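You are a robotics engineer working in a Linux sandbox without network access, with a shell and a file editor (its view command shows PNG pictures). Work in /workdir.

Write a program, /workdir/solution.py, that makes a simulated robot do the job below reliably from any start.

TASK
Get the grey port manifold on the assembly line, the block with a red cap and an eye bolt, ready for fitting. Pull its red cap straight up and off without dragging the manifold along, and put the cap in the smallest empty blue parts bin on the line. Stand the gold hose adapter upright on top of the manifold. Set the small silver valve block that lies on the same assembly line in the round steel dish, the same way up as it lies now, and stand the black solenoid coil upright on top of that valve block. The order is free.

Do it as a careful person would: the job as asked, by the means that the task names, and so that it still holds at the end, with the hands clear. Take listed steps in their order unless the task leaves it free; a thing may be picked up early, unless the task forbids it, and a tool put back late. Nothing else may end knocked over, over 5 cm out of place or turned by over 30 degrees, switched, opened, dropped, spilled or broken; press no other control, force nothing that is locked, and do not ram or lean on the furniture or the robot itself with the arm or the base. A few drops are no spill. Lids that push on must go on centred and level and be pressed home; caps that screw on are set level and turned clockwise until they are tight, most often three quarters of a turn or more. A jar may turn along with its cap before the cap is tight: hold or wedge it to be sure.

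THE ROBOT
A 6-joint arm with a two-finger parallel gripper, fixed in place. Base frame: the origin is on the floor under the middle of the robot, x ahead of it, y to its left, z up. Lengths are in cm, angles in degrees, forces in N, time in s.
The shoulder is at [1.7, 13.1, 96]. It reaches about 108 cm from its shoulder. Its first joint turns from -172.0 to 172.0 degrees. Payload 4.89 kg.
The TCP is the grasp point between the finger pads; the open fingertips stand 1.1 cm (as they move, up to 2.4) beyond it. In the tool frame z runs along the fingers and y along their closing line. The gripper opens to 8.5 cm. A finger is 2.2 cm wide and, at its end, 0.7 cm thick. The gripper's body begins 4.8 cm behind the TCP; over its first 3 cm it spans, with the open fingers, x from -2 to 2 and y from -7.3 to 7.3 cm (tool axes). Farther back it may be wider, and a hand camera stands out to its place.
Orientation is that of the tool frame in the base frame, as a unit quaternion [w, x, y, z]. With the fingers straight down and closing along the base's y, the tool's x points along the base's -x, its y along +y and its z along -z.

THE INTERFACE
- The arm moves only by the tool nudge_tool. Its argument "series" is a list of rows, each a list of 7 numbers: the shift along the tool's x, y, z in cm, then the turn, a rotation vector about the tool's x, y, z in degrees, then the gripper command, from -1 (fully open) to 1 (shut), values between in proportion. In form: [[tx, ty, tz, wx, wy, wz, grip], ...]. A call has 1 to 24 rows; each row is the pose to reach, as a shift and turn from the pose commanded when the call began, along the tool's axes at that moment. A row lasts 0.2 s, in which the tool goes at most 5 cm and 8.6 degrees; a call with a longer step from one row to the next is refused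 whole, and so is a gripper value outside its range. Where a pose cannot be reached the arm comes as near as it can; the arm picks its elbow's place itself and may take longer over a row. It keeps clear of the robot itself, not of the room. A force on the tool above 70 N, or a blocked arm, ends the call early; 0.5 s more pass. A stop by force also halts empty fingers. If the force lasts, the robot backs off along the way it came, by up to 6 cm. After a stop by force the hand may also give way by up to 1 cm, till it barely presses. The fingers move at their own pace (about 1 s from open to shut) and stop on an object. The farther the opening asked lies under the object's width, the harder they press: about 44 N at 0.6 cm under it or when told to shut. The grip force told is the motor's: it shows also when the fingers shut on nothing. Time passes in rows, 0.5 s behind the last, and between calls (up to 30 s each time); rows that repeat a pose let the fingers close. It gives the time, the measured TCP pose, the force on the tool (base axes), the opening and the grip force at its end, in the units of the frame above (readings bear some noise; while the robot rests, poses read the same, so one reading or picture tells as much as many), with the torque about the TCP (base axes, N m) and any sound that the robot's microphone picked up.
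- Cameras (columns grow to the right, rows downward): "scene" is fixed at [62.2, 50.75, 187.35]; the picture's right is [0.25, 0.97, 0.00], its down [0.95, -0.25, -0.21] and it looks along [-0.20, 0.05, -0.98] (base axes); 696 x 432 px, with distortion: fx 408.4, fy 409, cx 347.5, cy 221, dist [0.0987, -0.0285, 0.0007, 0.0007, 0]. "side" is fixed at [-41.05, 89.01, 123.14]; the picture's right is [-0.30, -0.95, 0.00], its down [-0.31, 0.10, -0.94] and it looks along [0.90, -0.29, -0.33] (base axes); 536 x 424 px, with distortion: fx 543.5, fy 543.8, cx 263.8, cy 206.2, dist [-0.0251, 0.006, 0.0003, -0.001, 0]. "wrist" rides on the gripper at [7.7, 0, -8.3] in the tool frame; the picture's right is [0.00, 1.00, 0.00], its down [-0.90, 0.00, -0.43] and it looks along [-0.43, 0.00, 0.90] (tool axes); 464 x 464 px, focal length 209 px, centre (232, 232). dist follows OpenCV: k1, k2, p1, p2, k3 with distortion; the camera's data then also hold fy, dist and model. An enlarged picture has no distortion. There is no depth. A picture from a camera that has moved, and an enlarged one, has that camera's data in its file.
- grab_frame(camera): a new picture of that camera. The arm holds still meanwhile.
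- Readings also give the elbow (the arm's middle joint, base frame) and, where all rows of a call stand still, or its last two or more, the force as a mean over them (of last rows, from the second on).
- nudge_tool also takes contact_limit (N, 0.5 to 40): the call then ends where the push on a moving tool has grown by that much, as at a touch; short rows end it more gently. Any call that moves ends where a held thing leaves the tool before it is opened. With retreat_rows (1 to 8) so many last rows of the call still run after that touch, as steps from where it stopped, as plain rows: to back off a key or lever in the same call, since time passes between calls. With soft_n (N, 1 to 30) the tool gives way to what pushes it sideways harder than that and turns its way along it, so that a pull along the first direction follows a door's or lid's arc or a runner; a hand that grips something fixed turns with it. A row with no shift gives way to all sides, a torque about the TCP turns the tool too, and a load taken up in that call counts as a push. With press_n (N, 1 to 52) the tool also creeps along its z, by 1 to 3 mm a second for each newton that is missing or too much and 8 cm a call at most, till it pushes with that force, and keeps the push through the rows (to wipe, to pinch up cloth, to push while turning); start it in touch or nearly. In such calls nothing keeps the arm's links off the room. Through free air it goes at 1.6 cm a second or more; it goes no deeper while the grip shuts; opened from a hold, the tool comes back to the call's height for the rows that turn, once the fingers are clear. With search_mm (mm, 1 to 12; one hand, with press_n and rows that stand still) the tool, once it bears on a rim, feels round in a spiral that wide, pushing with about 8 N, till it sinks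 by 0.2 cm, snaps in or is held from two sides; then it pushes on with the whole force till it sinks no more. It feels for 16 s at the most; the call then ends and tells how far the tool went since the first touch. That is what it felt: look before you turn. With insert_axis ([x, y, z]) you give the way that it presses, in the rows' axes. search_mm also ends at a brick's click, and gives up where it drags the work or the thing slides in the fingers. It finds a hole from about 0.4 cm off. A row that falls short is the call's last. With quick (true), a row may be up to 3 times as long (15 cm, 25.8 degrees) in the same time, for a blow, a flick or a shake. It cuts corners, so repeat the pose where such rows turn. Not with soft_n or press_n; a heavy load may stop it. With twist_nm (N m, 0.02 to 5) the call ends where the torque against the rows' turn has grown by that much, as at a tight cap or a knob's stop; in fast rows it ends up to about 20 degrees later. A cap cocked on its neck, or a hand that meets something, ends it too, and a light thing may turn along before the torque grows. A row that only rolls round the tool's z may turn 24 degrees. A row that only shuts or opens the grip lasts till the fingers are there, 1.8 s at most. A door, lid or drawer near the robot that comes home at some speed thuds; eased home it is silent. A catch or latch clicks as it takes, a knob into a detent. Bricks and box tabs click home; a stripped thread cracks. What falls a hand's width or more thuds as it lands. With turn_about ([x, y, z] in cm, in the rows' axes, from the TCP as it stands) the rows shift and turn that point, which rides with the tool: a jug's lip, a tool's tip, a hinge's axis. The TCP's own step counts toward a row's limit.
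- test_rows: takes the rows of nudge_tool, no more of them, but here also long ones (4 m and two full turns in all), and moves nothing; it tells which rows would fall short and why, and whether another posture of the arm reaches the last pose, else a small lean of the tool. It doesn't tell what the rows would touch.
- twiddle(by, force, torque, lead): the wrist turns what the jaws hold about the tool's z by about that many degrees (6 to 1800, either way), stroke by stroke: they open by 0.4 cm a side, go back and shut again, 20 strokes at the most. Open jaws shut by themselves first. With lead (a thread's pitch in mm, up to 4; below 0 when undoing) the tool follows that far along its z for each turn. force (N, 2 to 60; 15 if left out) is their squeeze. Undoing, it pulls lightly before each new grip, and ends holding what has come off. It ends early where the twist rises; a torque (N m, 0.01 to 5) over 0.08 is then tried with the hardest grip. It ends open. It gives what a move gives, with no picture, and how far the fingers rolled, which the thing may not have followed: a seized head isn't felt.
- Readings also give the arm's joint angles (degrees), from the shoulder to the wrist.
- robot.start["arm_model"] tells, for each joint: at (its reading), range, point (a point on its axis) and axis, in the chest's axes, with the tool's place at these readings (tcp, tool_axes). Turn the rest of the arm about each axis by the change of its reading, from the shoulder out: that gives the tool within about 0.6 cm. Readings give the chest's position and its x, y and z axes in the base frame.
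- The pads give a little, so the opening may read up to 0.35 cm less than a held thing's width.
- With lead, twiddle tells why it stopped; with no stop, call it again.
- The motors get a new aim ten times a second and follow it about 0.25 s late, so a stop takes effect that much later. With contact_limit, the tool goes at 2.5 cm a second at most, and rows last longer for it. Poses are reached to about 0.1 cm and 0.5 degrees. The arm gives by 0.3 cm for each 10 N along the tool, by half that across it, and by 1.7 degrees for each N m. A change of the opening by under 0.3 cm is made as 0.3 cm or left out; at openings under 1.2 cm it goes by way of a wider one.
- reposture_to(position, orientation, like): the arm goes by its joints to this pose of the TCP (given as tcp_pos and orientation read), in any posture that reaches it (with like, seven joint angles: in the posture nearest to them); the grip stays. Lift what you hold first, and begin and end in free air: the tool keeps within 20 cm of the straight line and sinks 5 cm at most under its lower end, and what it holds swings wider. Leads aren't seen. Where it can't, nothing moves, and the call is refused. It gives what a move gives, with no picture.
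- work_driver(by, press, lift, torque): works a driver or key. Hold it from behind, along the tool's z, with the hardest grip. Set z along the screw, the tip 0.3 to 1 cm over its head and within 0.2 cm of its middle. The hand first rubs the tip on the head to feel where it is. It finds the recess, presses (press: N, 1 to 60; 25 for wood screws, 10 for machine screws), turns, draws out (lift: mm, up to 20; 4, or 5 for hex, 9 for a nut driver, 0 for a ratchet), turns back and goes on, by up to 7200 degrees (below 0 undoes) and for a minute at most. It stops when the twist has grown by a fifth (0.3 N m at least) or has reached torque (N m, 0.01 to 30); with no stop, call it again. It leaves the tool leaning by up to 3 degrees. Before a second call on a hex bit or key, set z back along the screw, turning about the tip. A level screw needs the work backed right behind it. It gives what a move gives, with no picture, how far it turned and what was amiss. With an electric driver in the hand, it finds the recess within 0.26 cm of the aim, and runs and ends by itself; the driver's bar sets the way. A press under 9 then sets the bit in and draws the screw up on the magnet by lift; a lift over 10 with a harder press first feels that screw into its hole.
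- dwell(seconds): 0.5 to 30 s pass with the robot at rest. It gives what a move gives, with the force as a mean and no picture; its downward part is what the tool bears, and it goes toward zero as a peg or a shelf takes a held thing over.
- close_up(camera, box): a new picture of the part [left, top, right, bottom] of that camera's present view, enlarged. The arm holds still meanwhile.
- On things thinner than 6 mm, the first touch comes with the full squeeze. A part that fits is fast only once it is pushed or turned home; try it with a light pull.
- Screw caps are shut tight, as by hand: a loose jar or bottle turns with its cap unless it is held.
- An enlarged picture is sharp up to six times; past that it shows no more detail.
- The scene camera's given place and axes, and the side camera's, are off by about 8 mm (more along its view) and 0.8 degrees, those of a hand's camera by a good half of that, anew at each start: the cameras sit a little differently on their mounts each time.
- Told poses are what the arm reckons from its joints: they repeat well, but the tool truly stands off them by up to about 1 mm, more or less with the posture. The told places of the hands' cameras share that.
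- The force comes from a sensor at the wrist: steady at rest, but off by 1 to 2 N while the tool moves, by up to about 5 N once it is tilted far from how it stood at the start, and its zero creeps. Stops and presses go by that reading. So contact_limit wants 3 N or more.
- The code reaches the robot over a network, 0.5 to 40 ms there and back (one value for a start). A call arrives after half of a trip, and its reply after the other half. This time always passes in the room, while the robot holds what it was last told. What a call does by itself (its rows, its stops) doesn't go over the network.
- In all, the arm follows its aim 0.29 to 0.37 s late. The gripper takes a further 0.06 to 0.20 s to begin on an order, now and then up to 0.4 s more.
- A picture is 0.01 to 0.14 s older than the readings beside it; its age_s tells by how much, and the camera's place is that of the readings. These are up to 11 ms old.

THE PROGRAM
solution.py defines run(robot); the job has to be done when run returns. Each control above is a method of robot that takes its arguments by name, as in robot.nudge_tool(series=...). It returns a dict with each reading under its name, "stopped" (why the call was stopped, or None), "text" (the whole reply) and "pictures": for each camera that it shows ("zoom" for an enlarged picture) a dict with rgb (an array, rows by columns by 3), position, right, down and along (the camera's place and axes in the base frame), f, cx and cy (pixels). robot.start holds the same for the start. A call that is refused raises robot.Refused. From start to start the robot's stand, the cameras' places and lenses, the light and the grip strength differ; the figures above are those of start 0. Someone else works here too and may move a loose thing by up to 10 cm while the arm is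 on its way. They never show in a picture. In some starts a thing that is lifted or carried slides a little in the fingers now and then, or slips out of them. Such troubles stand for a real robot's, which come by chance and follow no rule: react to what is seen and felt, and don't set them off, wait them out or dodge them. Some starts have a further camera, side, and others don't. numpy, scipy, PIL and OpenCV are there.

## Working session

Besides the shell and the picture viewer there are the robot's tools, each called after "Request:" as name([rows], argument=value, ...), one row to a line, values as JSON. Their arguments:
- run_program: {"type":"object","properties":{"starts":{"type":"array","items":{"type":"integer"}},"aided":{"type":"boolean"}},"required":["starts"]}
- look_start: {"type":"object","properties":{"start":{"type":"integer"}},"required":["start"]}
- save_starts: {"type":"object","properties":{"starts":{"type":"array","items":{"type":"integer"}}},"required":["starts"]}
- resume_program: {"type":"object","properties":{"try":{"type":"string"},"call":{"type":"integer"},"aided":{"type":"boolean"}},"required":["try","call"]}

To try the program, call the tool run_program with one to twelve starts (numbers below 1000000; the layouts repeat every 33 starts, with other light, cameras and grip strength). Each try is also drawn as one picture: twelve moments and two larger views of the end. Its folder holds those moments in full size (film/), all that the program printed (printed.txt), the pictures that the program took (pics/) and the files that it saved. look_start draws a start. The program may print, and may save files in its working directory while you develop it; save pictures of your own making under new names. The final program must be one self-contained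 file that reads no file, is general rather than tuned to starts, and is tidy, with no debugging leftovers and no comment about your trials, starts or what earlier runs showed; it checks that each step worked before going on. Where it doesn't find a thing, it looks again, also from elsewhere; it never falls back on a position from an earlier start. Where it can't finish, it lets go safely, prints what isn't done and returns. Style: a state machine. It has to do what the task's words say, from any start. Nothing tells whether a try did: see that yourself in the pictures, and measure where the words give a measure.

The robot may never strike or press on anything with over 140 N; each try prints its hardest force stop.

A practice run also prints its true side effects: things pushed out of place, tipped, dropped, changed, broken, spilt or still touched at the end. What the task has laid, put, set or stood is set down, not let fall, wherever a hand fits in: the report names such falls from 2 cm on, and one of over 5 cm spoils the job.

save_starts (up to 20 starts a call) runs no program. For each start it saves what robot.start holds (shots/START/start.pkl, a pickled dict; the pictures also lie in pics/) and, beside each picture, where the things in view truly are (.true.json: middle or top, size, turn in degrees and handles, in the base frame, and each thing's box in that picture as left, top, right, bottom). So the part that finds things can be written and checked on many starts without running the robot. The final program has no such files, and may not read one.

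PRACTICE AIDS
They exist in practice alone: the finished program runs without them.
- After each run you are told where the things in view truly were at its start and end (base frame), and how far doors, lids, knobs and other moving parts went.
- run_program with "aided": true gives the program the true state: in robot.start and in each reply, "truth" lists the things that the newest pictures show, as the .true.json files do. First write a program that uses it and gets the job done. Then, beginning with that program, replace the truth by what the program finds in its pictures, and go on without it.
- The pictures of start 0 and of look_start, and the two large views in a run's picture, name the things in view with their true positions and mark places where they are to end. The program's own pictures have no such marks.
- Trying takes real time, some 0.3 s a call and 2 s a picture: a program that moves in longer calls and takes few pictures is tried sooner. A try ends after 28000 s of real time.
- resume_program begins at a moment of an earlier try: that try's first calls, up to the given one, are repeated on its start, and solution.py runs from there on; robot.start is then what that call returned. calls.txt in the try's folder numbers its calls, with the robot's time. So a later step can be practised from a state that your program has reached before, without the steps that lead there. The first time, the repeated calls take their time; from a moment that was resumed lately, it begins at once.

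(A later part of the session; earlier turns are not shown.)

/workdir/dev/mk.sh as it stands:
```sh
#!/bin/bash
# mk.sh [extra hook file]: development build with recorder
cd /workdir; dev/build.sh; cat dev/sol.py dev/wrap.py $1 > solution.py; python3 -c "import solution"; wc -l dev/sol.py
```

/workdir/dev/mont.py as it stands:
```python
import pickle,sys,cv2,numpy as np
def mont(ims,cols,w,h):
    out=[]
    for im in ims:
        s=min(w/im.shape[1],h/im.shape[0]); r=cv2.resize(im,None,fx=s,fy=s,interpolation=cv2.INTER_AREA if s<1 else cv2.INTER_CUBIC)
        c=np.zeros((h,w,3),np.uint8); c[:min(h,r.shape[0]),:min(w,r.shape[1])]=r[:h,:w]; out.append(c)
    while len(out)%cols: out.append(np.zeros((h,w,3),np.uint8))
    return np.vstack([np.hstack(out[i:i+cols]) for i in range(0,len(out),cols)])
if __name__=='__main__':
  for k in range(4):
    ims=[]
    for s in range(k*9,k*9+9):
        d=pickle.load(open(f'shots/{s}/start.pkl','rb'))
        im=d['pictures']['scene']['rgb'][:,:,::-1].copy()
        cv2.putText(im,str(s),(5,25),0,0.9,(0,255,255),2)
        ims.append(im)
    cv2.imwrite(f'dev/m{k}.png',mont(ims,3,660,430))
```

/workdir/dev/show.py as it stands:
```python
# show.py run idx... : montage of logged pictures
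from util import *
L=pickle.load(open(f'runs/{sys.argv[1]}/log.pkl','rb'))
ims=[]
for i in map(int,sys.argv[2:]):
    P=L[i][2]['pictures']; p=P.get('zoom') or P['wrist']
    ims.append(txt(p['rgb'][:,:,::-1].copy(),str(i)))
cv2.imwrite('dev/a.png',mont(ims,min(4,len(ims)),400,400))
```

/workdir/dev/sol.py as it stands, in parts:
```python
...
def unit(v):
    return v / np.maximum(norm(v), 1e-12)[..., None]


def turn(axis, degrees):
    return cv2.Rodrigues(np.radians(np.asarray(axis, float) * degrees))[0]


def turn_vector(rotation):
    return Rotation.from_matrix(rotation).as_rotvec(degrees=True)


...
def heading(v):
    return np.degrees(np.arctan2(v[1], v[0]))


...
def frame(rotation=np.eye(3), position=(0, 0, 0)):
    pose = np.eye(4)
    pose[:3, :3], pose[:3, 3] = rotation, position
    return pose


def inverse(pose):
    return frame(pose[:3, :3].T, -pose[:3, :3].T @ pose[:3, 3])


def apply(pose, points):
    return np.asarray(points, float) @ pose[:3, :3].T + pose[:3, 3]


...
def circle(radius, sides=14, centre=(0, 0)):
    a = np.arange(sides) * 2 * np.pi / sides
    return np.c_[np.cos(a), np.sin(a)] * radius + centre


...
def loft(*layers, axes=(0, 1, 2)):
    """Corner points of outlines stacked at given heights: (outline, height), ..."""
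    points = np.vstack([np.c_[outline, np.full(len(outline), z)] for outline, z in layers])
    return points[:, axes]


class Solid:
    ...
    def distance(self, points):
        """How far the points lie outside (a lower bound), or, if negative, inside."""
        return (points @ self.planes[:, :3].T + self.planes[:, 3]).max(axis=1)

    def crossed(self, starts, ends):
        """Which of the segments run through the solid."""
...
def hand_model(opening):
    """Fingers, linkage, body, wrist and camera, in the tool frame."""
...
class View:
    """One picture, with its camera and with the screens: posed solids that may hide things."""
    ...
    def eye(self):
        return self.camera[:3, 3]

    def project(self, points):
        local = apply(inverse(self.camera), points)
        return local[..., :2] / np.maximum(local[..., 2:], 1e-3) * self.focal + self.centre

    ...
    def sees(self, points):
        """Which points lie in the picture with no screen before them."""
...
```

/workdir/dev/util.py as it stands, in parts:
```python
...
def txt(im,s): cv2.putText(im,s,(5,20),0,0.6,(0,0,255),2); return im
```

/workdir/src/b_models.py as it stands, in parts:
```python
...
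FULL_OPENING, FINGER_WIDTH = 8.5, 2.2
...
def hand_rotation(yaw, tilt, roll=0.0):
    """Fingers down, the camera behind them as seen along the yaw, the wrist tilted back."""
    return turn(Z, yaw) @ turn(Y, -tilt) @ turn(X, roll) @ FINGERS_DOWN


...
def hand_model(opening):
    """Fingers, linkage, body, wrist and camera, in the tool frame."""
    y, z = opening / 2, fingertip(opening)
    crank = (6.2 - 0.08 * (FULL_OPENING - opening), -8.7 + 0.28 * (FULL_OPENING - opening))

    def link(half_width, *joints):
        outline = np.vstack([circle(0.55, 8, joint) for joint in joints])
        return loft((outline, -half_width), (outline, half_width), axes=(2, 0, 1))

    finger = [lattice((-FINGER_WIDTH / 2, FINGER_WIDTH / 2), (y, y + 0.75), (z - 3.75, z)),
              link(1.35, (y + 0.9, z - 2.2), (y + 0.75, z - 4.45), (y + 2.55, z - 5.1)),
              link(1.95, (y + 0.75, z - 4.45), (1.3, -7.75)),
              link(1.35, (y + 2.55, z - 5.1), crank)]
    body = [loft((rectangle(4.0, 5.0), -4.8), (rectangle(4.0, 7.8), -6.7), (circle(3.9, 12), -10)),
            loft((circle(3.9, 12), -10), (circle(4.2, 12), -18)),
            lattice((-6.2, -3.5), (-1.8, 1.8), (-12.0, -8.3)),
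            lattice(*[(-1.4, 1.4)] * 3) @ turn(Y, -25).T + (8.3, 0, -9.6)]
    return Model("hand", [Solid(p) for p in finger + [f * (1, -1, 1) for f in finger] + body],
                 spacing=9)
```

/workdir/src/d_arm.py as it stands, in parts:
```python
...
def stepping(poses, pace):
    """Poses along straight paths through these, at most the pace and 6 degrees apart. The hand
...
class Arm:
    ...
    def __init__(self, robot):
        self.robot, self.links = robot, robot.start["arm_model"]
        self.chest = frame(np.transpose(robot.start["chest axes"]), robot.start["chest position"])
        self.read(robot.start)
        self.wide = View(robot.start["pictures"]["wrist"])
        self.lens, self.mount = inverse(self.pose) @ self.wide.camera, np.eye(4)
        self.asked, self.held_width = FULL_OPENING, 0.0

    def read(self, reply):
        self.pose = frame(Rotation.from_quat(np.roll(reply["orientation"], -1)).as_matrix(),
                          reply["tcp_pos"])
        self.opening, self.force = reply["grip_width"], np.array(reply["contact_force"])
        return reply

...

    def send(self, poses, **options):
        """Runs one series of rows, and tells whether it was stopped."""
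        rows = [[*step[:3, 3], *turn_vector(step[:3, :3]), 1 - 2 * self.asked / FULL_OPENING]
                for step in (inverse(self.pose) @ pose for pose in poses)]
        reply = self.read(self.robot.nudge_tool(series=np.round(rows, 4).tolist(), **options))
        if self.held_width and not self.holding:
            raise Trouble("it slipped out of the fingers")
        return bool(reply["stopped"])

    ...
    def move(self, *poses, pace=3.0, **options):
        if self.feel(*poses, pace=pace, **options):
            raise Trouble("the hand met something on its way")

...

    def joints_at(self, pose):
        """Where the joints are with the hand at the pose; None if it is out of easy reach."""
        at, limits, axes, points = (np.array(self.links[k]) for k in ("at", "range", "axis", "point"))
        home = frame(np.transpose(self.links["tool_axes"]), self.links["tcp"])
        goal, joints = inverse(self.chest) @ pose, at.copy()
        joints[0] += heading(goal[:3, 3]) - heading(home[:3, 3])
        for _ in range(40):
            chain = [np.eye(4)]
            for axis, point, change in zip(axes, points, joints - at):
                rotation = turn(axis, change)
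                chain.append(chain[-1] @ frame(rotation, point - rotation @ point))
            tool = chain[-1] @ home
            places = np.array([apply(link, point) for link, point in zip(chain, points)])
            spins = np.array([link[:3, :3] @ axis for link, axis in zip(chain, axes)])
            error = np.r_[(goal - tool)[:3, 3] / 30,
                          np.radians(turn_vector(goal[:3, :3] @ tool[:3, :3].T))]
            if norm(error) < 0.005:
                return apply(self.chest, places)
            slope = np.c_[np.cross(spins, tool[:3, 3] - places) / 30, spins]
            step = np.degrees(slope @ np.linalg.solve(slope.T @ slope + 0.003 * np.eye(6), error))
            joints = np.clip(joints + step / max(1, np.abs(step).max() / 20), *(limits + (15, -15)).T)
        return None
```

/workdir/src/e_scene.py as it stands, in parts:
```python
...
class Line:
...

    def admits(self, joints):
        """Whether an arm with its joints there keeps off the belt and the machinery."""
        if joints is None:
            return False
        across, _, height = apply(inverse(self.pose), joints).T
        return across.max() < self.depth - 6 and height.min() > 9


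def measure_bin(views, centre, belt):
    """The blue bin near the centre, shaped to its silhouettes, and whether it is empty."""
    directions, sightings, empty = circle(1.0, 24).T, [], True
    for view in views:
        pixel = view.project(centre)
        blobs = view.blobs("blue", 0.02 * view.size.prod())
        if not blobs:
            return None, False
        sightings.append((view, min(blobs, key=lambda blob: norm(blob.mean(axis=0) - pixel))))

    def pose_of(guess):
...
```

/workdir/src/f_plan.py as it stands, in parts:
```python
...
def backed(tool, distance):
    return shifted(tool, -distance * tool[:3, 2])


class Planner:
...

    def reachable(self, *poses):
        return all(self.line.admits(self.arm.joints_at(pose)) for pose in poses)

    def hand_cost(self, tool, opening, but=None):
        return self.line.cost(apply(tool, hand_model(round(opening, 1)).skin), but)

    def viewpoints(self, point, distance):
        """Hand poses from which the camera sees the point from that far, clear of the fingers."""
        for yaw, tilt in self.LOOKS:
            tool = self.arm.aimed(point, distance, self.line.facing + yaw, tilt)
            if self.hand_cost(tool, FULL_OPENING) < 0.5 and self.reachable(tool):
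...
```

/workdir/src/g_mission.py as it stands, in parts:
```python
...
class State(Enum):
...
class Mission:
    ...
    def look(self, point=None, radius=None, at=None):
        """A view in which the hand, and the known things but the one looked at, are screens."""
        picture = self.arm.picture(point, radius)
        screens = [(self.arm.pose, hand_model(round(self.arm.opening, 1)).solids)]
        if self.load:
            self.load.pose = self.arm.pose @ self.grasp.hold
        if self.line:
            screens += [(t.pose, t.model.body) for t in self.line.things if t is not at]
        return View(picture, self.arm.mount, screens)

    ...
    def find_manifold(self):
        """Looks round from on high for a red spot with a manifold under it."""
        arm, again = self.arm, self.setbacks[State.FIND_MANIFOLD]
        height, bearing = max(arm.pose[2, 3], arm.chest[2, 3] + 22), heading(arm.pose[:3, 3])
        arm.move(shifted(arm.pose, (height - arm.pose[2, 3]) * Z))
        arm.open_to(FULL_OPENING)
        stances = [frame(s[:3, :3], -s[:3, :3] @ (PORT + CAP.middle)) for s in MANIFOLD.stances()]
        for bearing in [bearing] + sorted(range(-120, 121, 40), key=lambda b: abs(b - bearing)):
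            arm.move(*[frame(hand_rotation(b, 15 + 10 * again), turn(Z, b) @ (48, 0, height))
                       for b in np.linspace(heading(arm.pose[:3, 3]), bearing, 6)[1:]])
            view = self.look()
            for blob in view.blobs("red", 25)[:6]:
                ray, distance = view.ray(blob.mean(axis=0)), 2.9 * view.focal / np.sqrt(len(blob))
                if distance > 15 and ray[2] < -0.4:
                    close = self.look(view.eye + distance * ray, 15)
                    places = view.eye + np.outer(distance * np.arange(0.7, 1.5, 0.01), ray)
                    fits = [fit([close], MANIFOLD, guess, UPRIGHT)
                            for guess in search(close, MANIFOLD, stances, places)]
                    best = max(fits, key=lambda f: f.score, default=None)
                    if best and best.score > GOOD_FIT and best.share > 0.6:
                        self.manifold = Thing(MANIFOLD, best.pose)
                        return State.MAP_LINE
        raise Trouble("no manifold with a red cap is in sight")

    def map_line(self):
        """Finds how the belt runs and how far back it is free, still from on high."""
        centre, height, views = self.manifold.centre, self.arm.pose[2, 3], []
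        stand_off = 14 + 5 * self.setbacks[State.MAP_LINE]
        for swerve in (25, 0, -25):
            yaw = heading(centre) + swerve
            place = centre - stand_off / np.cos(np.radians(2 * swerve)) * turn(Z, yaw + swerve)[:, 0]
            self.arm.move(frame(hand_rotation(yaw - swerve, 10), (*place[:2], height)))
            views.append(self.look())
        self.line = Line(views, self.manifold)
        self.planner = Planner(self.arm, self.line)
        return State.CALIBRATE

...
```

```bash
cd /workdir && cut -c1-150 runs/012_start2/events.txt | awk '{ $1=$1; print }' | sed 's/out of reach, approached as far as the arm can//' | head -70
```

```text
-100 40 118 15 elbow [-14. 15. 135.] "would fall short: row 4, 5 (row 4: the arm would meet the robot's body; short by 7.6 cm and 7.0 degrees; no cle
-100 48 118 15 elbow [ -8. 10. 138.] "would fall short: row 4, 5 (row 4: the arm would meet the robot's body; short by 7.6 cm and 7.0 degrees; no cle
-100 55 118 15 elbow [ -1. 7. 139.] "would fall short: row 4, 5 (row 4: the arm would meet the robot's body; short by 7.6 cm and 7.0 degrees; no cle
-100 48 118 0 elbow [ -2. 7. 138.] "would fall short: row 4, 5 (row 4: the arm would meet the robot's body; short by 7.6 cm and 7.0 degrees; no clea
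-100 42 105 10 elbow [-10. 12. 137.] "would fall short: row 4, 5 (row 4: the arm would meet the robot's body; short by 7.6 cm and 7.0 degrees; no cle
-100 36 100 10 elbow [-14. 16. 135.] "would fall short: row 4, 5 (row 4: the arm would meet the robot's body; short by 7.6 cm and 7.0 degrees; no cle
-100 44 98 35 elbow [ -9. 13. 137.] "would fall short: row 4, 5 (row 4: the arm would meet the robot's body; short by 7.6 cm and 7.0 degrees; no clea
-100 38 92 35 elbow None "would fall short: row 4, 5 (row 4: the arm would meet the robot's body; short by 7.6 cm and 7.0 degrees; another posture of
-100 42 84 45 elbow None "would fall short: row 4, 5 (row 4: the arm would meet the robot's body; short by 7.6 cm and 7.0 degrees; no clear posture re
-60 40 118 15 elbow [-13. 17. 133.] 'every row is in reach'
-60 48 118 15 elbow [ -7. 11. 137.] 'every row is in reach'
-60 55 118 15 elbow [ -1. 8. 138.] 'every row is in reach'
-60 48 118 0 elbow [ -2. 8. 138.] 'every row is in reach'
-60 42 105 10 elbow [-10. 14. 136.] 'every row is in reach'
-60 36 100 10 elbow [-14. 19. 132.] 'every row is in reach'
-60 44 98 35 elbow [-10. 17. 135.] 'every row is in reach'
-60 38 92 35 elbow None "would fall short: row 5 (row 5: the arm would meet the robot's body; short by 0.8 cm and 1.0 degrees; no clear posture reache
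-60 42 84 45 elbow None "would fall short: row 5 (row 5: the arm would meet the robot's body; short by 4.1 cm and 6.0 degrees; no clear posture reache
-30 40 118 15 elbow [-13. 16. 132.] 'every row is in reach'
-30 48 118 15 elbow [ -8. 10. 136.] 'every row is in reach'
-30 55 118 15 elbow [ -1. 6. 138.] 'every row is in reach'
-30 48 118 0 elbow [ -2. 7. 138.] 'every row is in reach'
-30 42 105 10 elbow [-11. 13. 134.] 'every row is in reach'
-30 36 100 10 elbow [-15. 18. 130.] 'every row is in reach'
-30 44 98 35 elbow None 'every row is in reach'
-30 38 92 35 elbow None "would fall short: row 5 (row 5: the arm would meet the robot's body; short by 2.0 cm and 2.0 degrees; no clear posture reache
-30 42 84 45 elbow None "would fall short: row 5 (row 5: the arm would meet the robot's body; short by 5.9 cm and 9.0 degrees; another posture of the
0 40 118 15 elbow [-15. 12. 131.] 'every row is in reach'
0 48 118 15 elbow [ -8. 6. 136.] 'every row is in reach'
0 55 118 15 elbow [ -2. 3. 138.] 'every row is in reach'
0 48 118 0 elbow [ -2. 4. 138.] 'every row is in reach'
0 42 105 10 elbow [-12. 9. 134.] 'every row is in reach'
0 36 100 10 elbow [-16. 14. 129.] 'every row is in reach'
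0 44 98 35 elbow None 'every row is in reach'
0 38 92 35 elbow None "would fall short: row 5 (row 5: the arm would meet the robot's body; short by 2.6 cm and 3.0 degrees; no clear posture reaches
0 42 84 45 elbow None "would fall short: row 5 (row 5: the arm would meet the robot's body; short by 6.5 cm and 8.0 degrees; another posture of the ar
30 40 118 15 elbow [-16. 6. 132.] 'every row is in reach'
30 48 118 15 elbow [ -9. 2. 136.] 'every row is in reach'
30 55 118 15 elbow [ -2. -1. 138.] 'every row is in reach'
30 48 118 0 elbow [ -3. -0. 138.] 'every row is in reach'
30 42 105 10 elbow [-12. 4. 134.] 'every row is in reach'
30 36 100 10 elbow [-18. 8. 130.] 'every row is in reach'
30 44 98 35 elbow None 'every row is in reach'
30 38 92 35 elbow None "would fall short: row 5 (row 5: the arm would meet the robot's body; short by 2.3 cm and 3.0 degrees; no clear posture reaches
30 42 84 45 elbow None "would fall short: row 5 (row 5: the arm would meet the robot's body; short by 5.9 cm and 9.0 degrees; another posture of the a
60 40 118 15 elbow [-16. 1. 133.] "would fall short: row 5 (row 5: the arm would meet the robot's body; short by 6.7 cm and 4.0 degrees; no clear po
60 48 118 15 elbow [ -9. -2. 137.] 'every row is in reach'
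60 55 118 15 elbow [ -2. -4. 138.] 'every row is in reach'
60 48 118 0 elbow [ -2. -3. 138.] 'every row is in reach'
60 42 105 10 elbow [-12. -1. 136.] "would fall short: row 5 (row 5: the arm would meet the robot's body; short by 2.7 cm and 1.0 degrees; no clear po
60 36 100 10 elbow [-17. 2. 133.] "would fall short: row 5 (row 5: the arm would meet the robot's body; short by 7.8 cm and 3.0 degrees; no clear po
60 44 98 35 elbow [-12. 0. 135.] "would fall short: row 5 (row 5: the arm would meet the robot's body; short by 3.5 cm and 6.0 degrees; no clear pos
60 38 92 35 elbow None "would fall short: row 5 (row 5: the arm would meet the robot's body; short by 8.4 cm and 10.0 degrees; no clear posture reache
60 42 84 45 elbow None "would fall short: row 5 (row 5: the arm would meet the robot's body; short by 3.8 cm and 5.0 degrees; another posture of the a
100 40 118 15 elbow [-17. -2. 135.] "would fall short: row 5 (row 5: the arm would meet the robot's body; short by 7.5 cm and 5.0 degrees; another po
100 48 118 15 elbow [ -9. -4. 138.] "would fall short: row 5 (row 5: the arm would meet the robot's body; short by 0.6 cm and 1.0 degrees; another po
100 55 118 15 elbow [ -2. -5. 139.] 'every row is in reach'
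100 48 118 0 elbow [ -2. -5. 138.] 'every row is in reach'
100 42 105 10 elbow [-12. -3. 137.] "would fall short: row 5 (row 5: the arm would meet the robot's body; short by 3.2 cm and 2.0 degrees; no clear p
100 36 100 10 elbow [-17. -1. 135.] "would fall short: row 5 (row 5: the arm would meet the robot's body; short by 8.3 cm and 3.0 degrees; no clear p
100 44 98 35 elbow [-10. -3. 137.] "would fall short: row 5 (row 5: the arm would meet the robot's body; short by 3.4 cm and 5.0 degrees; no clear po
100 38 92 35 elbow None "would fall short: row 5 (row 5: the arm would meet the robot's body; short by 8.0 cm and 10.0 degrees; no clear posture reach
100 42 84 45 elbow None 'every row is in reach'
{'stopped': None, 'text': 'every row is in reach', 'every row is in reach': '', 'truth': [{'name': 'port manifold', 'centre': [62.0, 20.0, 80.8], 'siz
```

```bash
cd /workdir && cat > dev/t6.py <<'E'
from util import *
L=pickle.load(open('runs/011_start2/log.pkl','rb'))
from scipy.spatial.transform import Rotation as Ro
d=L[2][2]; T=S.frame(Ro.from_quat(np.roll(d['orientation'],-1)).as_matrix(),d['tcp_pos'])
p=L[5][2]['pictures']['zoom']; print({k:v for k,v in p.items() if k!='rgb'})
v=S.View(p); P=np.array([[65,20,84.7],[65,20,87.]]); print(v.project(P),v.sees(P))
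for i,s in enumerate(S.hand_model(8.5).solids): print(i,s.crossed(S.apply(S.inverse(T),P),S.apply(S.inverse(T),v.eye)),s.distance(S.apply(S.inverse(T),v.eye[None])))
E
python3 dev/t6.py
```

```text
{'position': array([ 38.44,   0.18, 124.03]), 'right': array([0., 1., 0.]), 'down': array([ 0.76, -0.  ,  0.65]), 'along': array([ 0.65, -0.  , -0.76]), 'f': 629.8, 'cx': -48.2, 'cy': 307.3, 'age_s': 0.04}
[[216.6  238.6 ]
 [226.87 256.54]] [ True  True]
0 [False False] [6.66]
1 [False False] [6.41]
2 [False False] [5.81]
3 [False False] [6.41]
4 [False False] [6.66]
5 [False False] [6.41]
6 [False False] [5.81]
7 [False False] [6.41]
8 [False False] [4.2]
9 [False False] [3.81]
10 [False False] [11.26]
11 [ True  True] [-0.01]
```

```bash
cd /workdir && python3 - <<'E'
def sub(p,a,b,n=1):
    s=open(p).read(); assert a in s,(p,a); open(p,'w').write(s.replace(a,b))
def cut(p,a,b,new):
    s=open(p).read(); i=s.index(a); j=s.index(b,i) if b else len(s); open(p,'w').write(s[:i]+new+s[j:])
p='src/d_arm.py'
cut(p,'    def joints_at',None,'')
s=open(p).read().rstrip()+'\n'; open(p,'w').write(s)
sub(p,'''        self.robot, self.links = robot, robot.start["arm_model"]
        self.chest = frame(np.transpose(robot.start["chest axes"]), robot.start["chest position"])
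''','''        self.robot = robot
''')
cut(p,'    def send(','        if self.held_width and','''    def rows(self, poses):
        return [[*np.r_[step[:3, 3], turn_vector(step[:3, :3])].tolist(),
                 1 - 2 * self.asked / FULL_OPENING] for step in inverse(self.pose) @ np.array(poses)]

    def can_follow(self, *poses):
        steps = stepping([self.pose, *poses], 8.0) or [self.pose]
        steps = steps[::-(len(steps) // 24 + 1)][::-1]
        return "fall short" not in self.robot.test_rows(series=self.rows(steps))["text"]

    def send(self, poses, **options):
        """Runs one series of rows, and tells whether it was stopped."""
        reply = self.read(self.robot.nudge_tool(series=self.rows(poses), **options))
''')
p='src/e_scene.py'
cut(p,'\n    def admits(','\n\ndef measure_bin','')
p='src/f_plan.py'
cut(p,'    def reachable(','    def hand_cost','''    def reachable(self, *poses):
        """Whether the arm gets to these poses, its middle wrist joint keeping off the belt."""
        for tool in poses:
            outward = unit(tool[:3, 3] * (1, 1, 0))
            wrist = backed(tool, 24)[:3, 3] + 10 * unit(np.cross(np.cross(outward, Z), -tool[:3, 2]))
            if wrist[2] < self.line.pose[2, 3] + 9:
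                return False
        return self.arm.can_follow(*poses)

''')
p='src/b_models.py'
sub(p,'''            loft((circle(3.9, 12), -10), (circle(4.2, 12), -18)),
''','''            loft((circle(3.9, 12), -10), (circle(4.2, 12), -18)),
            loft((circle(5.5, 6), -18), (circle(5.5, 6), -30)),
''')
sub(p,'"""Fingers, linkage, body, wrist and camera, in the tool frame."""','"""Fingers, linkage, body, wrist and, last, the camera, in the tool frame."""')
p='src/g_mission.py'
sub(p,'hand_model(round(self.arm.opening, 1)).solids)]','hand_model(round(self.arm.opening, 1)).solids[:-1])]')
sub(p,'max(arm.pose[2, 3], arm.chest[2, 3] + 22)','max(arm.pose[2, 3], arm.robot.start["chest position"][2] + 22)')
sub(p,'''            arm.move(*[frame(hand_rotation(b, 15 + 10 * again), turn(Z, b) @ (48, 0, height))
                       for b in np.linspace(heading(arm.pose[:3, 3]), bearing, 6)[1:]])
''','''            way = [frame(hand_rotation(b, 5 + 10 * again), turn(Z, b) @ (55, 0, height))
                   for b in np.linspace(heading(arm.pose[:3, 3]), bearing, 6)[1:]]
            if not arm.can_follow(*way):
                continue
            arm.move(*way)
''')
cut(p,'        stand_off = 14','        self.line = Line','''        for swerve in (40, 0, -40):
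            place = centre - (12 + 5 * self.setbacks[State.MAP_LINE]) * turn(Z, heading(centre) + 1.5 * swerve)[:, 0]
            viewpoint = frame(hand_rotation(heading(centre), 5), (*place[:2], height))
            if self.arm.can_follow(viewpoint):
                self.arm.move(viewpoint)
            views.append(self.look())
''')
E
python3 - <<'E'
import sys; sys.path.insert(0,'/workdir/dev')
import os; os.system('/workdir/dev/mk.sh')
from util import *
for t in (0,45,-45):
    tool=S.frame(S.hand_rotation(0,t),(60,0,0)); o=S.X
    print(t,S.backed(tool,24)[:3,3]+10*S.unit(np.cross(np.cross(o,S.Z),-tool[:3,2])))
E
```

```text
1290 dev/sol.py
0 [50.  0. 24.]
45 [35.96  0.    9.9 ]
-45 [69.9   0.   24.04]
```

Request:
run_program(starts=[2], aided=true)

```text
start 2: the program ran to its end; ended at 500 s after 538 calls; force stops 0; side effects: none; picture: runs/013_start2/film.png
truly, at the start (base frame, cm): port manifold middle [62.0, 20.0, 80.8], turned 0.0 degrees; port cap middle [65.0, 20.0, 84.7], turned 0.0 degrees; parts bin middle [76.5, 40.5, 81.0], turned 0.0 degrees; hose adapter middle [56.0, 5.0, 79.9], turned 0.0 degrees; valve block middle [79.3, -21.4, 80.5], turned 20.0 degrees; steel parts dish middle [56.0, -23.0, 80.1], turned 0.0 degrees; new solenoid coil middle [58.0, -6.6, 80.6], turned 0.0 degrees; lifting eye bolt middle [58.7, 20.0, 85.6], turned 0.0 degrees; assembly line stop button middle [36.5, 6.0, 76.5], slid to 0.0 (shut 0.0, open 1.0); ball bearing middle [77.3, -3.4, 78.9], turned 0.0 degrees; ring spanner middle [71.8, -17.5, 78.5], turned 70.0 degrees
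truly, at the end (base frame, cm): port manifold middle [62.0, 20.0, 80.8], turned 0.0 degrees; port cap middle [75.0, 40.4, 79.4], turned 0.0 degrees; parts bin middle [76.5, 40.5, 81.0], turned 0.0 degrees; hose adapter middle [64.1, 19.9, 85.5], turned 0.0 degrees; valve block middle [56.0, -23.0, 81.9], turned 15.0 degrees; steel parts dish middle [56.0, -23.0, 80.1], turned 0.0 degrees; new solenoid coil middle [56.2, -23.6, 87.0], turned 15.0 degrees; lifting eye bolt middle [58.7, 20.0, 85.6], turned 0.0 degrees
truly, parts that move: assembly line stop button slides from 0 (shut) to 10 (open) mm: 0 at the start, 0 to 0 on the way, 0 at the end
Cap into the bin, LOCATE: the red cap is not to be found
Cap into the bin, LOCATE: the red cap is not to be found
Cap into the bin, LOCATE: the red cap is not to be found
Cap into the bin, LOCATE: the red cap is not to be found
Cap into the bin, LOCATE: the red cap is not to be found
Cap into the bin, LOCATE: the red cap is not to be found
Cap into the bin, LOCATE: the red cap is not to be found
All done.
```

```bash
cd /workdir && cut -c1-170 runs/013_start2/events.txt | grep -v 'fit.* s 0\.[0-4]' | head -120
```

```text
[0] t=0 cpu=0 find_manifold  tcp [ 52.55   0.08 111.82] ang [-0.  0.  0.] w 8.51 F [0. 0. 0.]
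    fit[6] manifold v1 s 0.88 sh 1.00 at [62.29 19.68 77.89] yaw 0 tilt 0 err [ 0.29 -0.32 -0.11] dyaw 0.1
    fit[6] manifold v1 s 0.87 sh 1.00 at [62.27 19.67 77.94] yaw -0 tilt 0 err [ 0.27 -0.33 -0.06] dyaw -0.0
    fit[6] manifold v1 s 0.67 sh 1.00 at [62.12 19.59 78.19] yaw -2 tilt 0 err [ 0.12 -0.41  0.19] dyaw -1.8
[6] t=2.2 cpu=1 map_line  tcp [ 55.05   0.09 118.06] ang [-0.  5.  0.] w 8.51 F [-0.2 -1.1  0.2]
  line [51.29 19.67 77.89] facing 0.0 depth 32
[15] t=8.0 cpu=2 calibrate  tcp [ 53.47  27.78 118.11] ang [18.  5. -0.] w 8.51 F [ 0.5 -1.   0.6]
    fit[35] manifold v5 s 0.90 sh 1.00 at [61.93 19.99 77.9 ] yaw -0 tilt 0 err [-0.07 -0.01 -0.1 ] dyaw -0.1
  mount [ 0.3  -0.04 -0.17] [ 0.32 -0.05  0.12]
[35] t=25.4 cpu=2 survey  tcp [56.29 11.04 96.5 ] ang [55. 40.  0.] w 8.51 F [ 2.2  1.1 -1.6]
    fit[42] valve block v1 s 0.58 sh 1.00 at [ 81.16 -73.18  77.9 ] yaw 98 tilt 0 err [  1.86 -51.78  -0.1 ] dyaw 77.8
    fit[42] valve block v1 s 0.62 sh 1.00 at [ 80.54 -72.2   77.9 ] yaw -160 tilt 0 err [  1.24 -50.8   -0.1 ] dyaw -179.7
    fit[42] valve block v1 s 0.52 sh 1.00 at [ 80.89 -72.72  77.9 ] yaw 102 tilt 0 err [  1.59 -51.32  -0.1 ] dyaw 82.3
    fit[42] valve block v1 s 0.51 sh 1.00 at [ 80.96 -72.88  77.9 ] yaw 172 tilt 0 err [  1.66 -51.48  -0.1 ] dyaw 151.7
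    fit[48] valve block v1 s 0.92 sh 0.93 at [ 79.23 -21.52  77.9 ] yaw 20 tilt 0 err [-0.07 -0.12 -0.1 ] dyaw -0.2
    fit[48] valve block v1 s 0.96 sh 0.92 at [ 79.2  -21.53  77.9 ] yaw -160 tilt 0 err [-0.1  -0.13 -0.1 ] dyaw -179.9
    fit[48] valve block v1 s 0.95 sh 0.92 at [ 79.21 -21.53  77.9 ] yaw -160 tilt 0 err [-0.09 -0.13 -0.1 ] dyaw -179.8
    fit[49] valve block v1 s 0.98 sh 0.92 at [ 79.16 -21.55  77.9 ] yaw -160 tilt 0 err [-0.14 -0.15 -0.1 ] dyaw 179.9
    fit[49] steel dish v1 s 0.94 sh 1.00 at [ 55.91 -22.99  77.9 ] yaw 0 tilt 0 err [-0.09  0.01 -0.13] dyaw 0.0
    fit[49] steel dish v1 s 0.53 sh 0.81 at [ 87.71 -51.62  77.9 ] yaw 0 tilt 0 err [ 31.71 -28.62  -0.13] dyaw 0.0
    fit[50] steel dish v1 s 1.00 sh 1.00 at [ 55.86 -23.07  77.9 ] yaw 0 tilt 0 err [-0.14 -0.07 -0.13] dyaw 0.0
    fit[54] hose adapter v1 s 0.79 sh 1.00 at [55.82  4.8  77.9 ] yaw -10 tilt 0 err [-0.18 -0.2  -0.1 ] dyaw -9.8
    fit[54] hose adapter v1 s 0.80 sh 1.00 at [55.83  4.8  77.9 ] yaw 50 tilt 0 err [-0.17 -0.2  -0.1 ] dyaw 49.7
    fit[55] hose adapter v1 s 0.99 sh 1.00 at [55.91  5.01 77.9 ] yaw 59 tilt 0 err [-0.09  0.01 -0.1 ] dyaw 59.3
    fit[55] solenoid coil v1 s 0.76 sh 1.00 at [57.92 -6.03 77.9 ] yaw -2 tilt 0 err [-0.09 -0.03 -0.1 ] dyaw -1.5
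    fit[55] solenoid coil v1 s 0.59 sh 1.00 at [57.92 -6.1  77.9 ] yaw 84 tilt 0 err [ 0.52  0.43 -0.1 ] dyaw 83.7
    fit[55] solenoid coil v1 s 0.53 sh 1.00 at [57.92 -6.08 77.9 ] yaw 178 tilt 0 err [-0.06  1.12 -0.1 ] dyaw 178.3
    fit[55] solenoid coil v1 s 0.56 sh 1.00 at [58.19 -6.06 77.9 ] yaw -92 tilt 0 err [-0.41  0.56 -0.1 ] dyaw -91.9
    fit[56] solenoid coil v1 s 0.81 sh 1.00 at [57.88 -6.05 77.9 ] yaw 1 tilt 0 err [-0.11 -0.05 -0.1 ] dyaw 0.9
[69] t=56.1 cpu=11 choose_bin  tcp [ 57.44  47.6  108.53] ang [ 0. 10.  0.] w 8.51 F [-0.1 -0.7  0.2]
  bin [16.91 12.46  5.71] [76.47 40.43 77.9 ] 88.89726604433382 spots [[77.0, 36.0, 82.0], [76.0, 41.0, 82.0], [76.0, 40.0, 82.0], [71.0, 88.0, 82.0]]
[92] t=70.2 cpu=14 next_job  tcp [ 60.39  72.82 100.24] ang [55. 40.  0.] w 8.51 F [ 2.4  0.3 -1.9]
[92] t=70.2 cpu=14 locate Cap into the bin tcp [ 60.39  72.82 100.24] ang [55. 40.  0.] w 8.51 F [ 2.4  0.3 -1.9]
    fit[97] parts bin v1 s 1.00 sh 1.00 at [76.32 40.46 77.9 ] yaw 90 tilt 0 err [-0.18 -0.04 -0.25] dyaw 89.9
    fit[101] red cap v1 s 1.00 sh 1.00 at [64.95 19.98 83.5 ] yaw -0 tilt 0 err [-0.05 -0.02 -0.1 ] dyaw -0.1
[110] t=78.5 cpu=45 approach Cap into the bin tcp [ 61.88  19.95 101.85] ang [ 0. 10.  0.] w 8.51 F [-0.8  0.   0. ]
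    fit[114] red cap v1 s 1.00 sh 0.87 at [64.99 19.99 83.5 ] yaw -0 tilt 0 err [-0.01 -0.01 -0.1 ] dyaw -0.1
    fit[116] red cap v1 s 0.97 sh 0.60 at [65.04 20.01 83.5 ] yaw -0 tilt 0 err [ 0.04  0.01 -0.1 ] dyaw -0.1
    fit[118] red cap v1 s 0.78 sh 0.32 at [65.06 19.98 83.5 ] yaw -0 tilt 0 err [ 0.06 -0.02 -0.1 ] dyaw -0.1
[118] t=117.8 cpu=45 grip Cap into the bin tcp [64.58 20.06 86.47] ang [-0. 20.  0.] w 6.13 F [-0.1 -2.3  0.5]
[119] t=119.3 cpu=45 lift Cap into the bin tcp [64.56 19.95 86.48] ang [-0. 20.  0.] w 3.19 F [-0.6 -4.2  0.8]
[120] t=122.0 cpu=45 carry Cap into the bin tcp [64.59 20.02 88.97] ang [-0. 20.  0.] w 3.19 F [ 0.4 -1.4 -0.3]
[125] t=125.6 cpu=46 set_down Cap into the bin tcp [74.62 40.41 89.01] ang [-0. 20.  0.] w 3.19 F [ 0.  -1.2  0.5]
    fit[126] red cap v1 s 0.97 sh 0.92 at [75.19 40.51 85.93] yaw 0 tilt 0 err [ 0.09  0.   -0.17] dyaw 0.0
  [128] stop: stopped in row 18: the force on the tool changed by as much as was ask tcp [74.63, 40.35, 81.15] F [-0.6, -2.1, 0.8]
[128] t=130.9 cpu=46 release Cap into the bin tcp [74.63 40.35 81.15] ang [ 0. 20.  0.] w 3.19 F [-0.6 -2.1  0.8]
[130] t=134.8 cpu=46 locate Cap into the bin tcp [71.16 40.29 90.48] ang [ 0. 20.  0.] w 5.12 F [ 0.9 -2.  -0.1]
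    fit[135] parts bin v1 s 1.00 sh 1.00 at [76.3  40.48 77.9 ] yaw 90 tilt 0 err [-0.2  -0.02 -0.25] dyaw 89.9
    fit[140] red cap v1 s 0.55 sh 0.98 at [74.97 40.4  78.21] yaw -0 tilt 0 err [-0.02 -0.01 -0.09] dyaw -0.1
    fit[156] red cap v2 s 0.65 sh 0.20 at [76.39 42.6  76.54] yaw -0 tilt 13 err [ 1.63  2.19 -1.79] dyaw -0.3
    fit[169] red cap v2 s 0.56 sh 0.44 at [74.8  40.35 77.87] yaw 0 tilt 13 err [ 0.05 -0.06 -0.45] dyaw 0.2
  !! Trouble('the red cap is not to be found')
[169] t=169.8 cpu=56 recover Cap into the bin tcp [65.35 44.93 98.94] ang [-25.  25.   0.] w 8.51 F [-1.4 -2.9  1. ]
[169] t=169.8 cpu=56 locate Cap into the bin tcp [65.35 44.93 98.94] ang [-25.  25.   0.] w 8.51 F [-1.4 -2.9  1. ]
    fit[173] parts bin v1 s 0.99 sh 1.00 at [76.32 40.46 77.9 ] yaw 90 tilt 0 err [-0.18 -0.04 -0.25] dyaw 89.9
    fit[178] red cap v1 s 0.54 sh 0.98 at [74.98 40.4  78.21] yaw -0 tilt 0 err [-0.01 -0.   -0.09] dyaw -0.1
    fit[190] red cap v2 s 0.53 sh 0.08 at [75.22 39.9  76.84] yaw 104 tilt 87 err [ 1.28 -0.23 -2.5 ] dyaw 104.3
    fit[207] red cap v2 s 0.57 sh 0.43 at [74.78 40.34 77.88] yaw -0 tilt 13 err [ 0.03 -0.05 -0.45] dyaw -0.2
  !! Trouble('the red cap is not to be found')
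[207] t=205.3 cpu=66 recover Cap into the bin tcp [65.28 44.89 98.87] ang [-25.  25.  -0.] w 8.51 F [-0.7 -2.7  0.4]
[207] t=205.3 cpu=66 locate Cap into the bin tcp [65.28 44.89 98.87] ang [-25.  25.  -0.] w 8.51 F [-0.7 -2.7  0.4]
    fit[211] parts bin v1 s 0.99 sh 1.00 at [76.3  40.47 77.9 ] yaw 90 tilt 0 err [-0.2  -0.03 -0.25] dyaw 89.9
    fit[216] red cap v1 s 0.55 sh 0.96 at [74.95 40.38 78.21] yaw -0 tilt 0 err [-0.04 -0.03 -0.09] dyaw -0.1
    fit[233] red cap v2 s 0.78 sh 0.19 at [76.58 42.92 76.33] yaw 0 tilt 12 err [ 1.8   2.48 -2.  ] dyaw 0.0
    fit[245] red cap v2 s 0.53 sh 0.46 at [74.74 40.44 77.92] yaw 1 tilt 14 err [-0.   -0.01 -0.41] dyaw 0.6
  !! Trouble('the red cap is not to be found')
[245] t=240.1 cpu=75 recover Cap into the bin tcp [65.32 44.96 98.91] ang [-25.  25.   0.] w 8.51 F [-0.2 -2.9  0.6]
[245] t=240.1 cpu=75 locate Cap into the bin tcp [65.32 44.96 98.91] ang [-25.  25.   0.] w 8.51 F [-0.2 -2.9  0.6]
    fit[249] parts bin v1 s 0.99 sh 1.00 at [76.3  40.47 77.9 ] yaw 90 tilt 0 err [-0.2  -0.03 -0.25] dyaw 89.9
    fit[254] red cap v1 s 0.62 sh 0.98 at [74.96 40.39 78.21] yaw -0 tilt 0 err [-0.03 -0.01 -0.09] dyaw -0.1
[254] t=246.8 cpu=76 next_job Cap into the bin tcp [72.03 40.35 96.64] ang [-0. 10.  0.] w 8.51 F [-0.4 -1.2  0. ]
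[254] t=246.8 cpu=76 locate Adapter onto the manifold tcp [72.03 40.35 96.64] ang [-0. 10.  0.] w 8.51 F [-0.4 -1.2  0. ]
    fit[258] manifold v1 s 0.91 sh 1.00 at [61.92 20.   77.9 ] yaw -0 tilt 0 err [-0.08 -0.   -0.1 ] dyaw -0.4
    fit[262] hose adapter v1 s 1.00 sh 1.00 at [55.95  4.98 77.9 ] yaw 60 tilt 0 err [-0.05 -0.02 -0.1 ] dyaw 59.9
[264] t=252.3 cpu=77 approach Adapter onto the manifold tcp [52.73  4.94 97.04] ang [ 0. 10. -0.] w 8.51 F [ 0.5 -0.1  0.5]
    fit[268] hose adapter v1 s 1.00 sh 1.00 at [55.94  4.99 77.9 ] yaw 60 tilt 0 err [-0.06 -0.01 -0.1 ] dyaw 60.1
    fit[270] hose adapter v1 s 0.99 sh 1.00 at [55.97  4.99 77.9 ] yaw 60 tilt 0 err [-0.03 -0.01 -0.1 ] dyaw 59.8
    fit[272] hose adapter v1 s 0.98 sh 1.00 at [55.99  5.01 77.9 ] yaw 60 tilt 0 err [-0.01  0.01 -0.1 ] dyaw 60.0
[272] t=262.2 cpu=77 grip Adapter onto the manifold tcp [55.96  5.05 81.61] ang [-0.  0. -0.] w 4.93 F [-0.6 -0.8  0.9]
[273] t=263.8 cpu=77 lift Adapter onto the manifold tcp [55.94  5.04 81.62] ang [-0. -0.  0.] w 2.07 F [ 0.  -0.8  0.8]
[274] t=265.6 cpu=77 carry Adapter onto the manifold tcp [55.96  4.97 83.11] ang [-0. -0.  0.] w 2.07 F [-1.1 -0.4 -1.2]
[279] t=269.2 cpu=77 set_down Adapter onto the manifold tcp [64.35 20.   90.71] ang [-0. -0.  0.] w 2.07 F [-0.6 -0.9 -0.8]
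    fit[280] hose adapter v1 s 0.99 sh 0.68 at [64.58 20.07 86.74] yaw 60 tilt 1 err [ 0.21 -0.04 -0.36] dyaw 59.7
  [282] stop: stopped in row 9: the force on the tool changed by as much as was aske tcp [64.02, 19.89, 87.19] F [-0.5, -0.8, 1.1]
[282] t=272.6 cpu=77 release Adapter onto the manifold tcp [64.02 19.89 87.19] ang [-0.  1.  0.] w 2.07 F [-0.5 -0.8  1.1]
[284] t=276.5 cpu=77 locate Adapter onto the manifold tcp [63.85 19.88 97.23] ang [-0.  1.  0.] w 3.89 F [-1.2 -0.7 -0.1]
    fit[289] manifold v1 s 0.96 sh 1.00 at [61.91 19.97 77.9 ] yaw -0 tilt 0 err [-0.09 -0.03 -0.1 ] dyaw -0.2
    fit[290] hose adapter v1 s 1.00 sh 0.87 at [64.04 19.88 83.5 ] yaw 60 tilt 0 err [-0.06 -0.02 -0.1 ] dyaw 59.9
[290] t=279.5 cpu=78 next_job Adapter onto the manifold tcp [ 58.86  19.98 100.91] ang [ 0. 10. -0.] w 8.51 F [-0.3 -1.2  0.4]
[290] t=279.5 cpu=78 locate Valve block into the dish tcp [ 58.86  19.98 100.91] ang [ 0. 10. -0.] w 8.51 F [-0.3 -1.2  0.4]
    fit[295] steel dish v1 s 1.00 sh 1.00 at [ 55.83 -23.01  77.9 ] yaw 0 tilt 0 err [-0.17 -0.01 -0.13] dyaw 0.0
    fit[299] valve block v1 s 0.98 sh 1.00 at [ 79.21 -21.42  77.9 ] yaw -160 tilt 0 err [-0.09 -0.02 -0.1 ] dyaw 179.8
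[303] t=287.0 cpu=78 approach Valve block into the dish tcp [ 69.1  -21.59  94.78] ang [ 0. 35.  0.] w 8.51 F [ 0.1 -2.2  0.2]
    fit[307] valve block v1 s 0.97 sh 1.00 at [ 79.26 -21.38  77.9 ] yaw -160 tilt 0 err [-0.04  0.02 -0.1 ] dyaw 179.9
    fit[309] valve block v1 s 0.99 sh 1.00 at [ 79.3  -21.37  77.9 ] yaw -160 tilt 0 err [-0.    0.03 -0.1 ] dyaw 179.8
    fit[311] valve block v1 s 0.97 sh 1.00 at [ 79.3  -21.37  77.9 ] yaw -161 tilt 0 err [ 0.    0.03 -0.1 ] dyaw 179.4
[311] t=296.6 cpu=79 grip Valve block into the dish tcp [ 77.87 -21.85  81.45] ang [20. 35.  0.] w 7.81 F [ 0.3 -1.5 -0.1]
[312] t=298.8 cpu=79 lift Valve block into the dish tcp [ 77.89 -21.89  81.48] ang [20. 35. -0.] w 5.01 F [-2.8 -3.   2.2]
[314] t=301.4 cpu=79 carry Valve block into the dish tcp [ 77.87 -21.92  83.  ] ang [20. 35.  0.] w 5.01 F [  1.1  -1.4 -11.6]
[321] t=305.6 cpu=79 set_down Valve block into the dish tcp [ 54.43 -23.37  87.81] ang [15. 35. -0.] w 5.01 F [  0.8  -1.5 -11.6]
    fit[322] valve block v1 s 0.98 sh 0.96 at [ 55.85 -22.89  84.32] yaw -165 tilt 0 err [-0.05  0.12  0.02] dyaw -179.9
  [324] stop: stopped in row 13: the force on the tool changed by as much as was ask tcp [54.52, -23.48, 82.89] F [0.1, -1.8, -9.2]
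[324] t=309.8 cpu=79 release Valve block into the dish tcp [ 54.52 -23.48  82.89] ang [15. 35. -0.] w 5.01 F [ 0.1 -1.8 -9.2]
[326] t=313.7 cpu=79 locate Valve block into the dish tcp [ 48.92 -24.87  91.01] ang [15. 35. -0.] w 6.89 F [ 0.8 -2.  -0.1]
    fit[332] steel dish v1 s 1.00 sh 0.93 at [ 55.81 -23.02  77.9 ] yaw 0 tilt 0 err [-0.19 -0.02 -0.13] dyaw 0.0
    fit[333] valve block v1 s 0.98 sh 1.00 at [ 55.87 -23.04  79.3 ] yaw -165 tilt 0 err [-0.13 -0.04 -0.1 ] dyaw -180.0
[333] t=318.1 cpu=79 next_job Valve block into the dish tcp [ 52.77 -23.06  97.23] ang [ 0. 10.  0.] w 8.51 F [-0.3 -1.  -0.3]
[333] t=318.1 cpu=79 locate Coil onto the valve block tcp [ 52.77 -23.06  97.23] ang [ 0. 10.  0.] w 8.51 F [-0.3 -1.  -0.3]
    fit[337] valve block v1 s 0.98 sh 1.00 at [ 55.89 -23.06  79.3 ] yaw -165 tilt 0 err [-0.11 -0.06 -0.1 ] dyaw 180.0
    fit[341] solenoid coil v1 s 0.98 sh 1.00 at [57.9  -6.02 77.9 ] yaw 0 tilt 0 err [-0.09 -0.02 -0.1 ] dyaw 0.5
[343] t=321.8 cpu=80 approach Coil onto the valve block tcp [54.83 -6.14 97.74] ang [-0. 10.  0.] w 8.51 F [-0.9 -1.   0.4]
    fit[347] solenoid coil v1 s 0.97 sh 1.00 at [57.96 -6.01 77.9 ] yaw 1 tilt 0 err [-0.04 -0.01 -0.1 ] dyaw 0.6
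    fit[349] solenoid coil v1 s 0.91 sh 1.00 at [57.97 -5.99 77.9 ] yaw 0 tilt 0 err [-0.03  0.01 -0.1 ] dyaw 0.1
    fit[351] solenoid coil v1 s 0.87 sh 1.00 at [57.96 -5.99 77.9 ] yaw -0 tilt 0 err [-0.04  0.01 -0.1 ] dyaw -0.2
[351] t=330.3 cpu=80 grip Coil onto the valve block tcp [57.83 -6.6  81.49] ang [0. 5. 0.] w 8.51 F [-0.4 -0.8  0.8]
[352] t=332.5 cpu=80 lift Coil onto the valve block tcp [57.82 -6.6  81.51] ang [0. 5. 0.] w 5.6 F [ 0.3 -0.7  0.7]
[353] t=334.3 cpu=80 carry Coil onto the valve block tcp [57.85 -6.62 82.98] ang [ 0.  5. -0.] w 5.6 F [-0.5 -0.7 -2.6]
[357] t=337.7 cpu=80 set_down Coil onto the valve block tcp [ 55.99 -23.66  89.91] ang [15.  5. -0.] w 5.6 F [-1.1 -0.3 -2.1]
    fit[358] solenoid coil v1 s 0.88 sh 0.93 at [ 55.86 -23.    86.32] yaw 15 tilt 2 err [-0.09  0.05 -0.08] dyaw -0.1
  [360] stop: stopped in row 6: the force on the tool changed by as much as was aske tcp [55.93, -23.71, 87.93] F [0.6, 0.1, -1.3]
```

```bash
cd /workdir && tail -32 runs/013_start2/events.txt | grep -v 'fit.* s 0\.[0-4]' | cut -c1-140 | tail -12; python3 dev/show.py 013_start2 118 140 156 42 90 322 358 86
```

```text
    fit[536] red cap v2 s 0.57 sh 0.44 at [74.83 40.32 77.86] yaw -0 tilt 13 err [ 0.08 -0.07 -0.47] dyaw -0.2
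  !! Trouble('the red cap is not to be found')
[536] t=495.2 cpu=120 recover Cap into the bin tcp [65.21 44.97 98.99] ang [-25.  25.   0.] w 8.51 F [-0.1 -2.9  0.6]
[536] t=495.2 cpu=120 locate Cap into the bin tcp [65.21 44.97 98.99] ang [-25.  25.   0.] w 8.51 F [-0.1 -2.9  0.6]
[536] t=495.2 cpu=120 next_job Cap into the bin tcp [65.21 44.97 98.99] ang [-25.  25.   0.] w 8.51 F [-0.1 -2.9  0.6]
[536] t=495.2 cpu=120 finish  tcp [65.21 44.97 98.99] ang [-25.  25.   0.] w 8.51 F [-0.1 -2.9  0.6]
end t=500.1 calls 538 pics 140 cpu 120Traceback (most recent call last):
  File "/workdir/dev/show.py", line 6, in <module>
    P=L[i][2]['pictures']; p=P.get('zoom') or P['wrist']
                                              ~^^^^^^^^^
KeyError: 'wrist'
```

View /workdir/runs/013_start2/film.png

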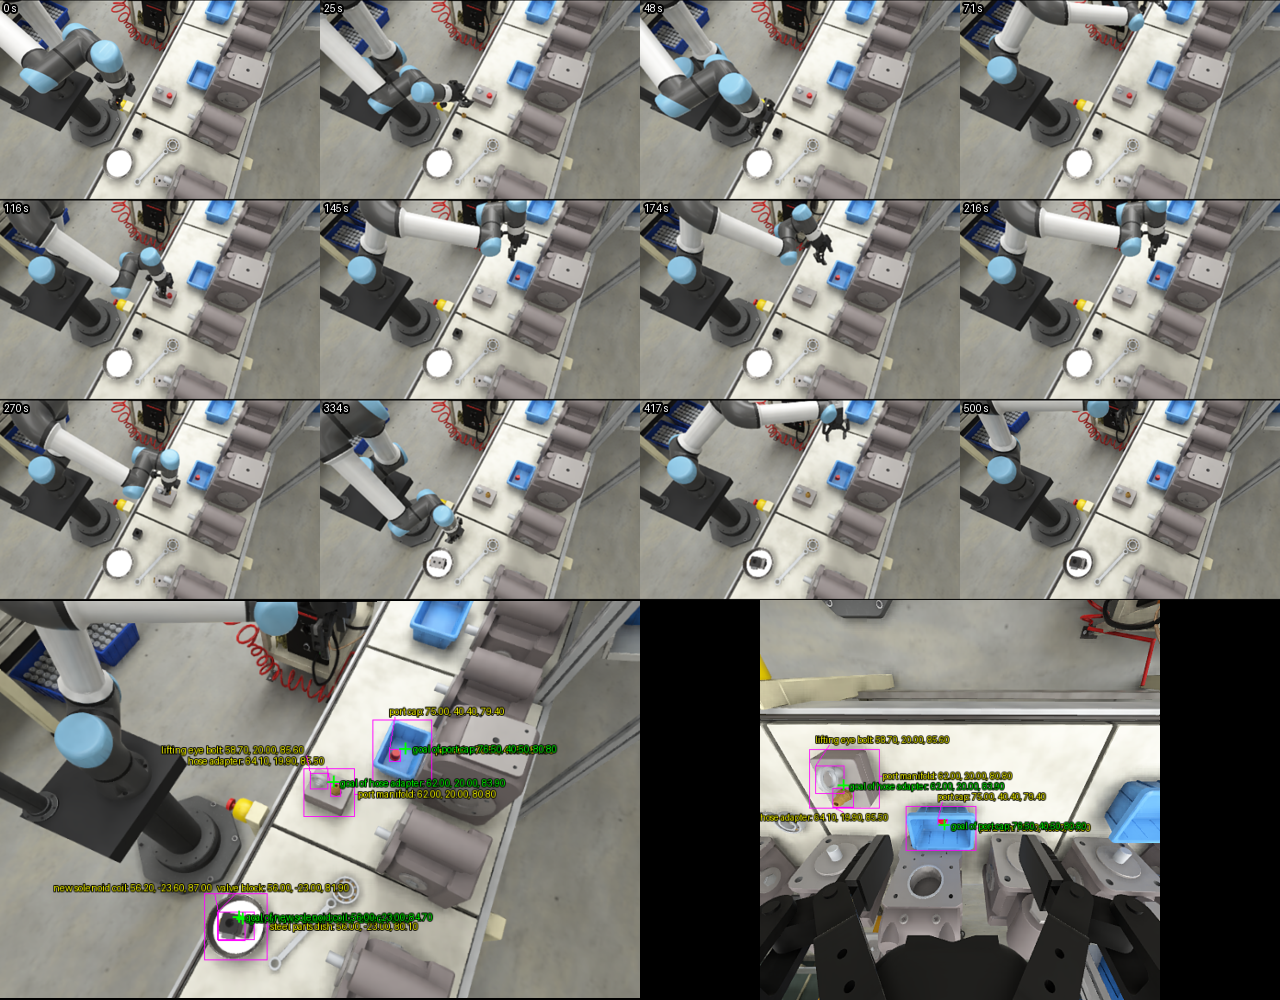

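```bash
cd /workdir && cat > dev/show.py <<'E'
# show.py run idx... : montage of logged pictures (the nearest earlier picture)
from util import *
L=pickle.load(open(f'runs/{sys.argv[1]}/log.pkl','rb'))
ims=[]
for i in map(int,sys.argv[2:]):
    while not L[i][2].get('pictures'): i-=1
    P=L[i][2]['pictures']; p=P.get('zoom') or P['wrist']
    ims.append(txt(p['rgb'][:,:,::-1].copy(),str(i)))
cv2.imwrite('dev/a.png',mont(ims,min(4,len(ims)),400,400))
E
rm -f dev/a.png; python3 dev/show.py 013_start2 118 140 156 42 92 322 358 86
```

```text
(no output)
```

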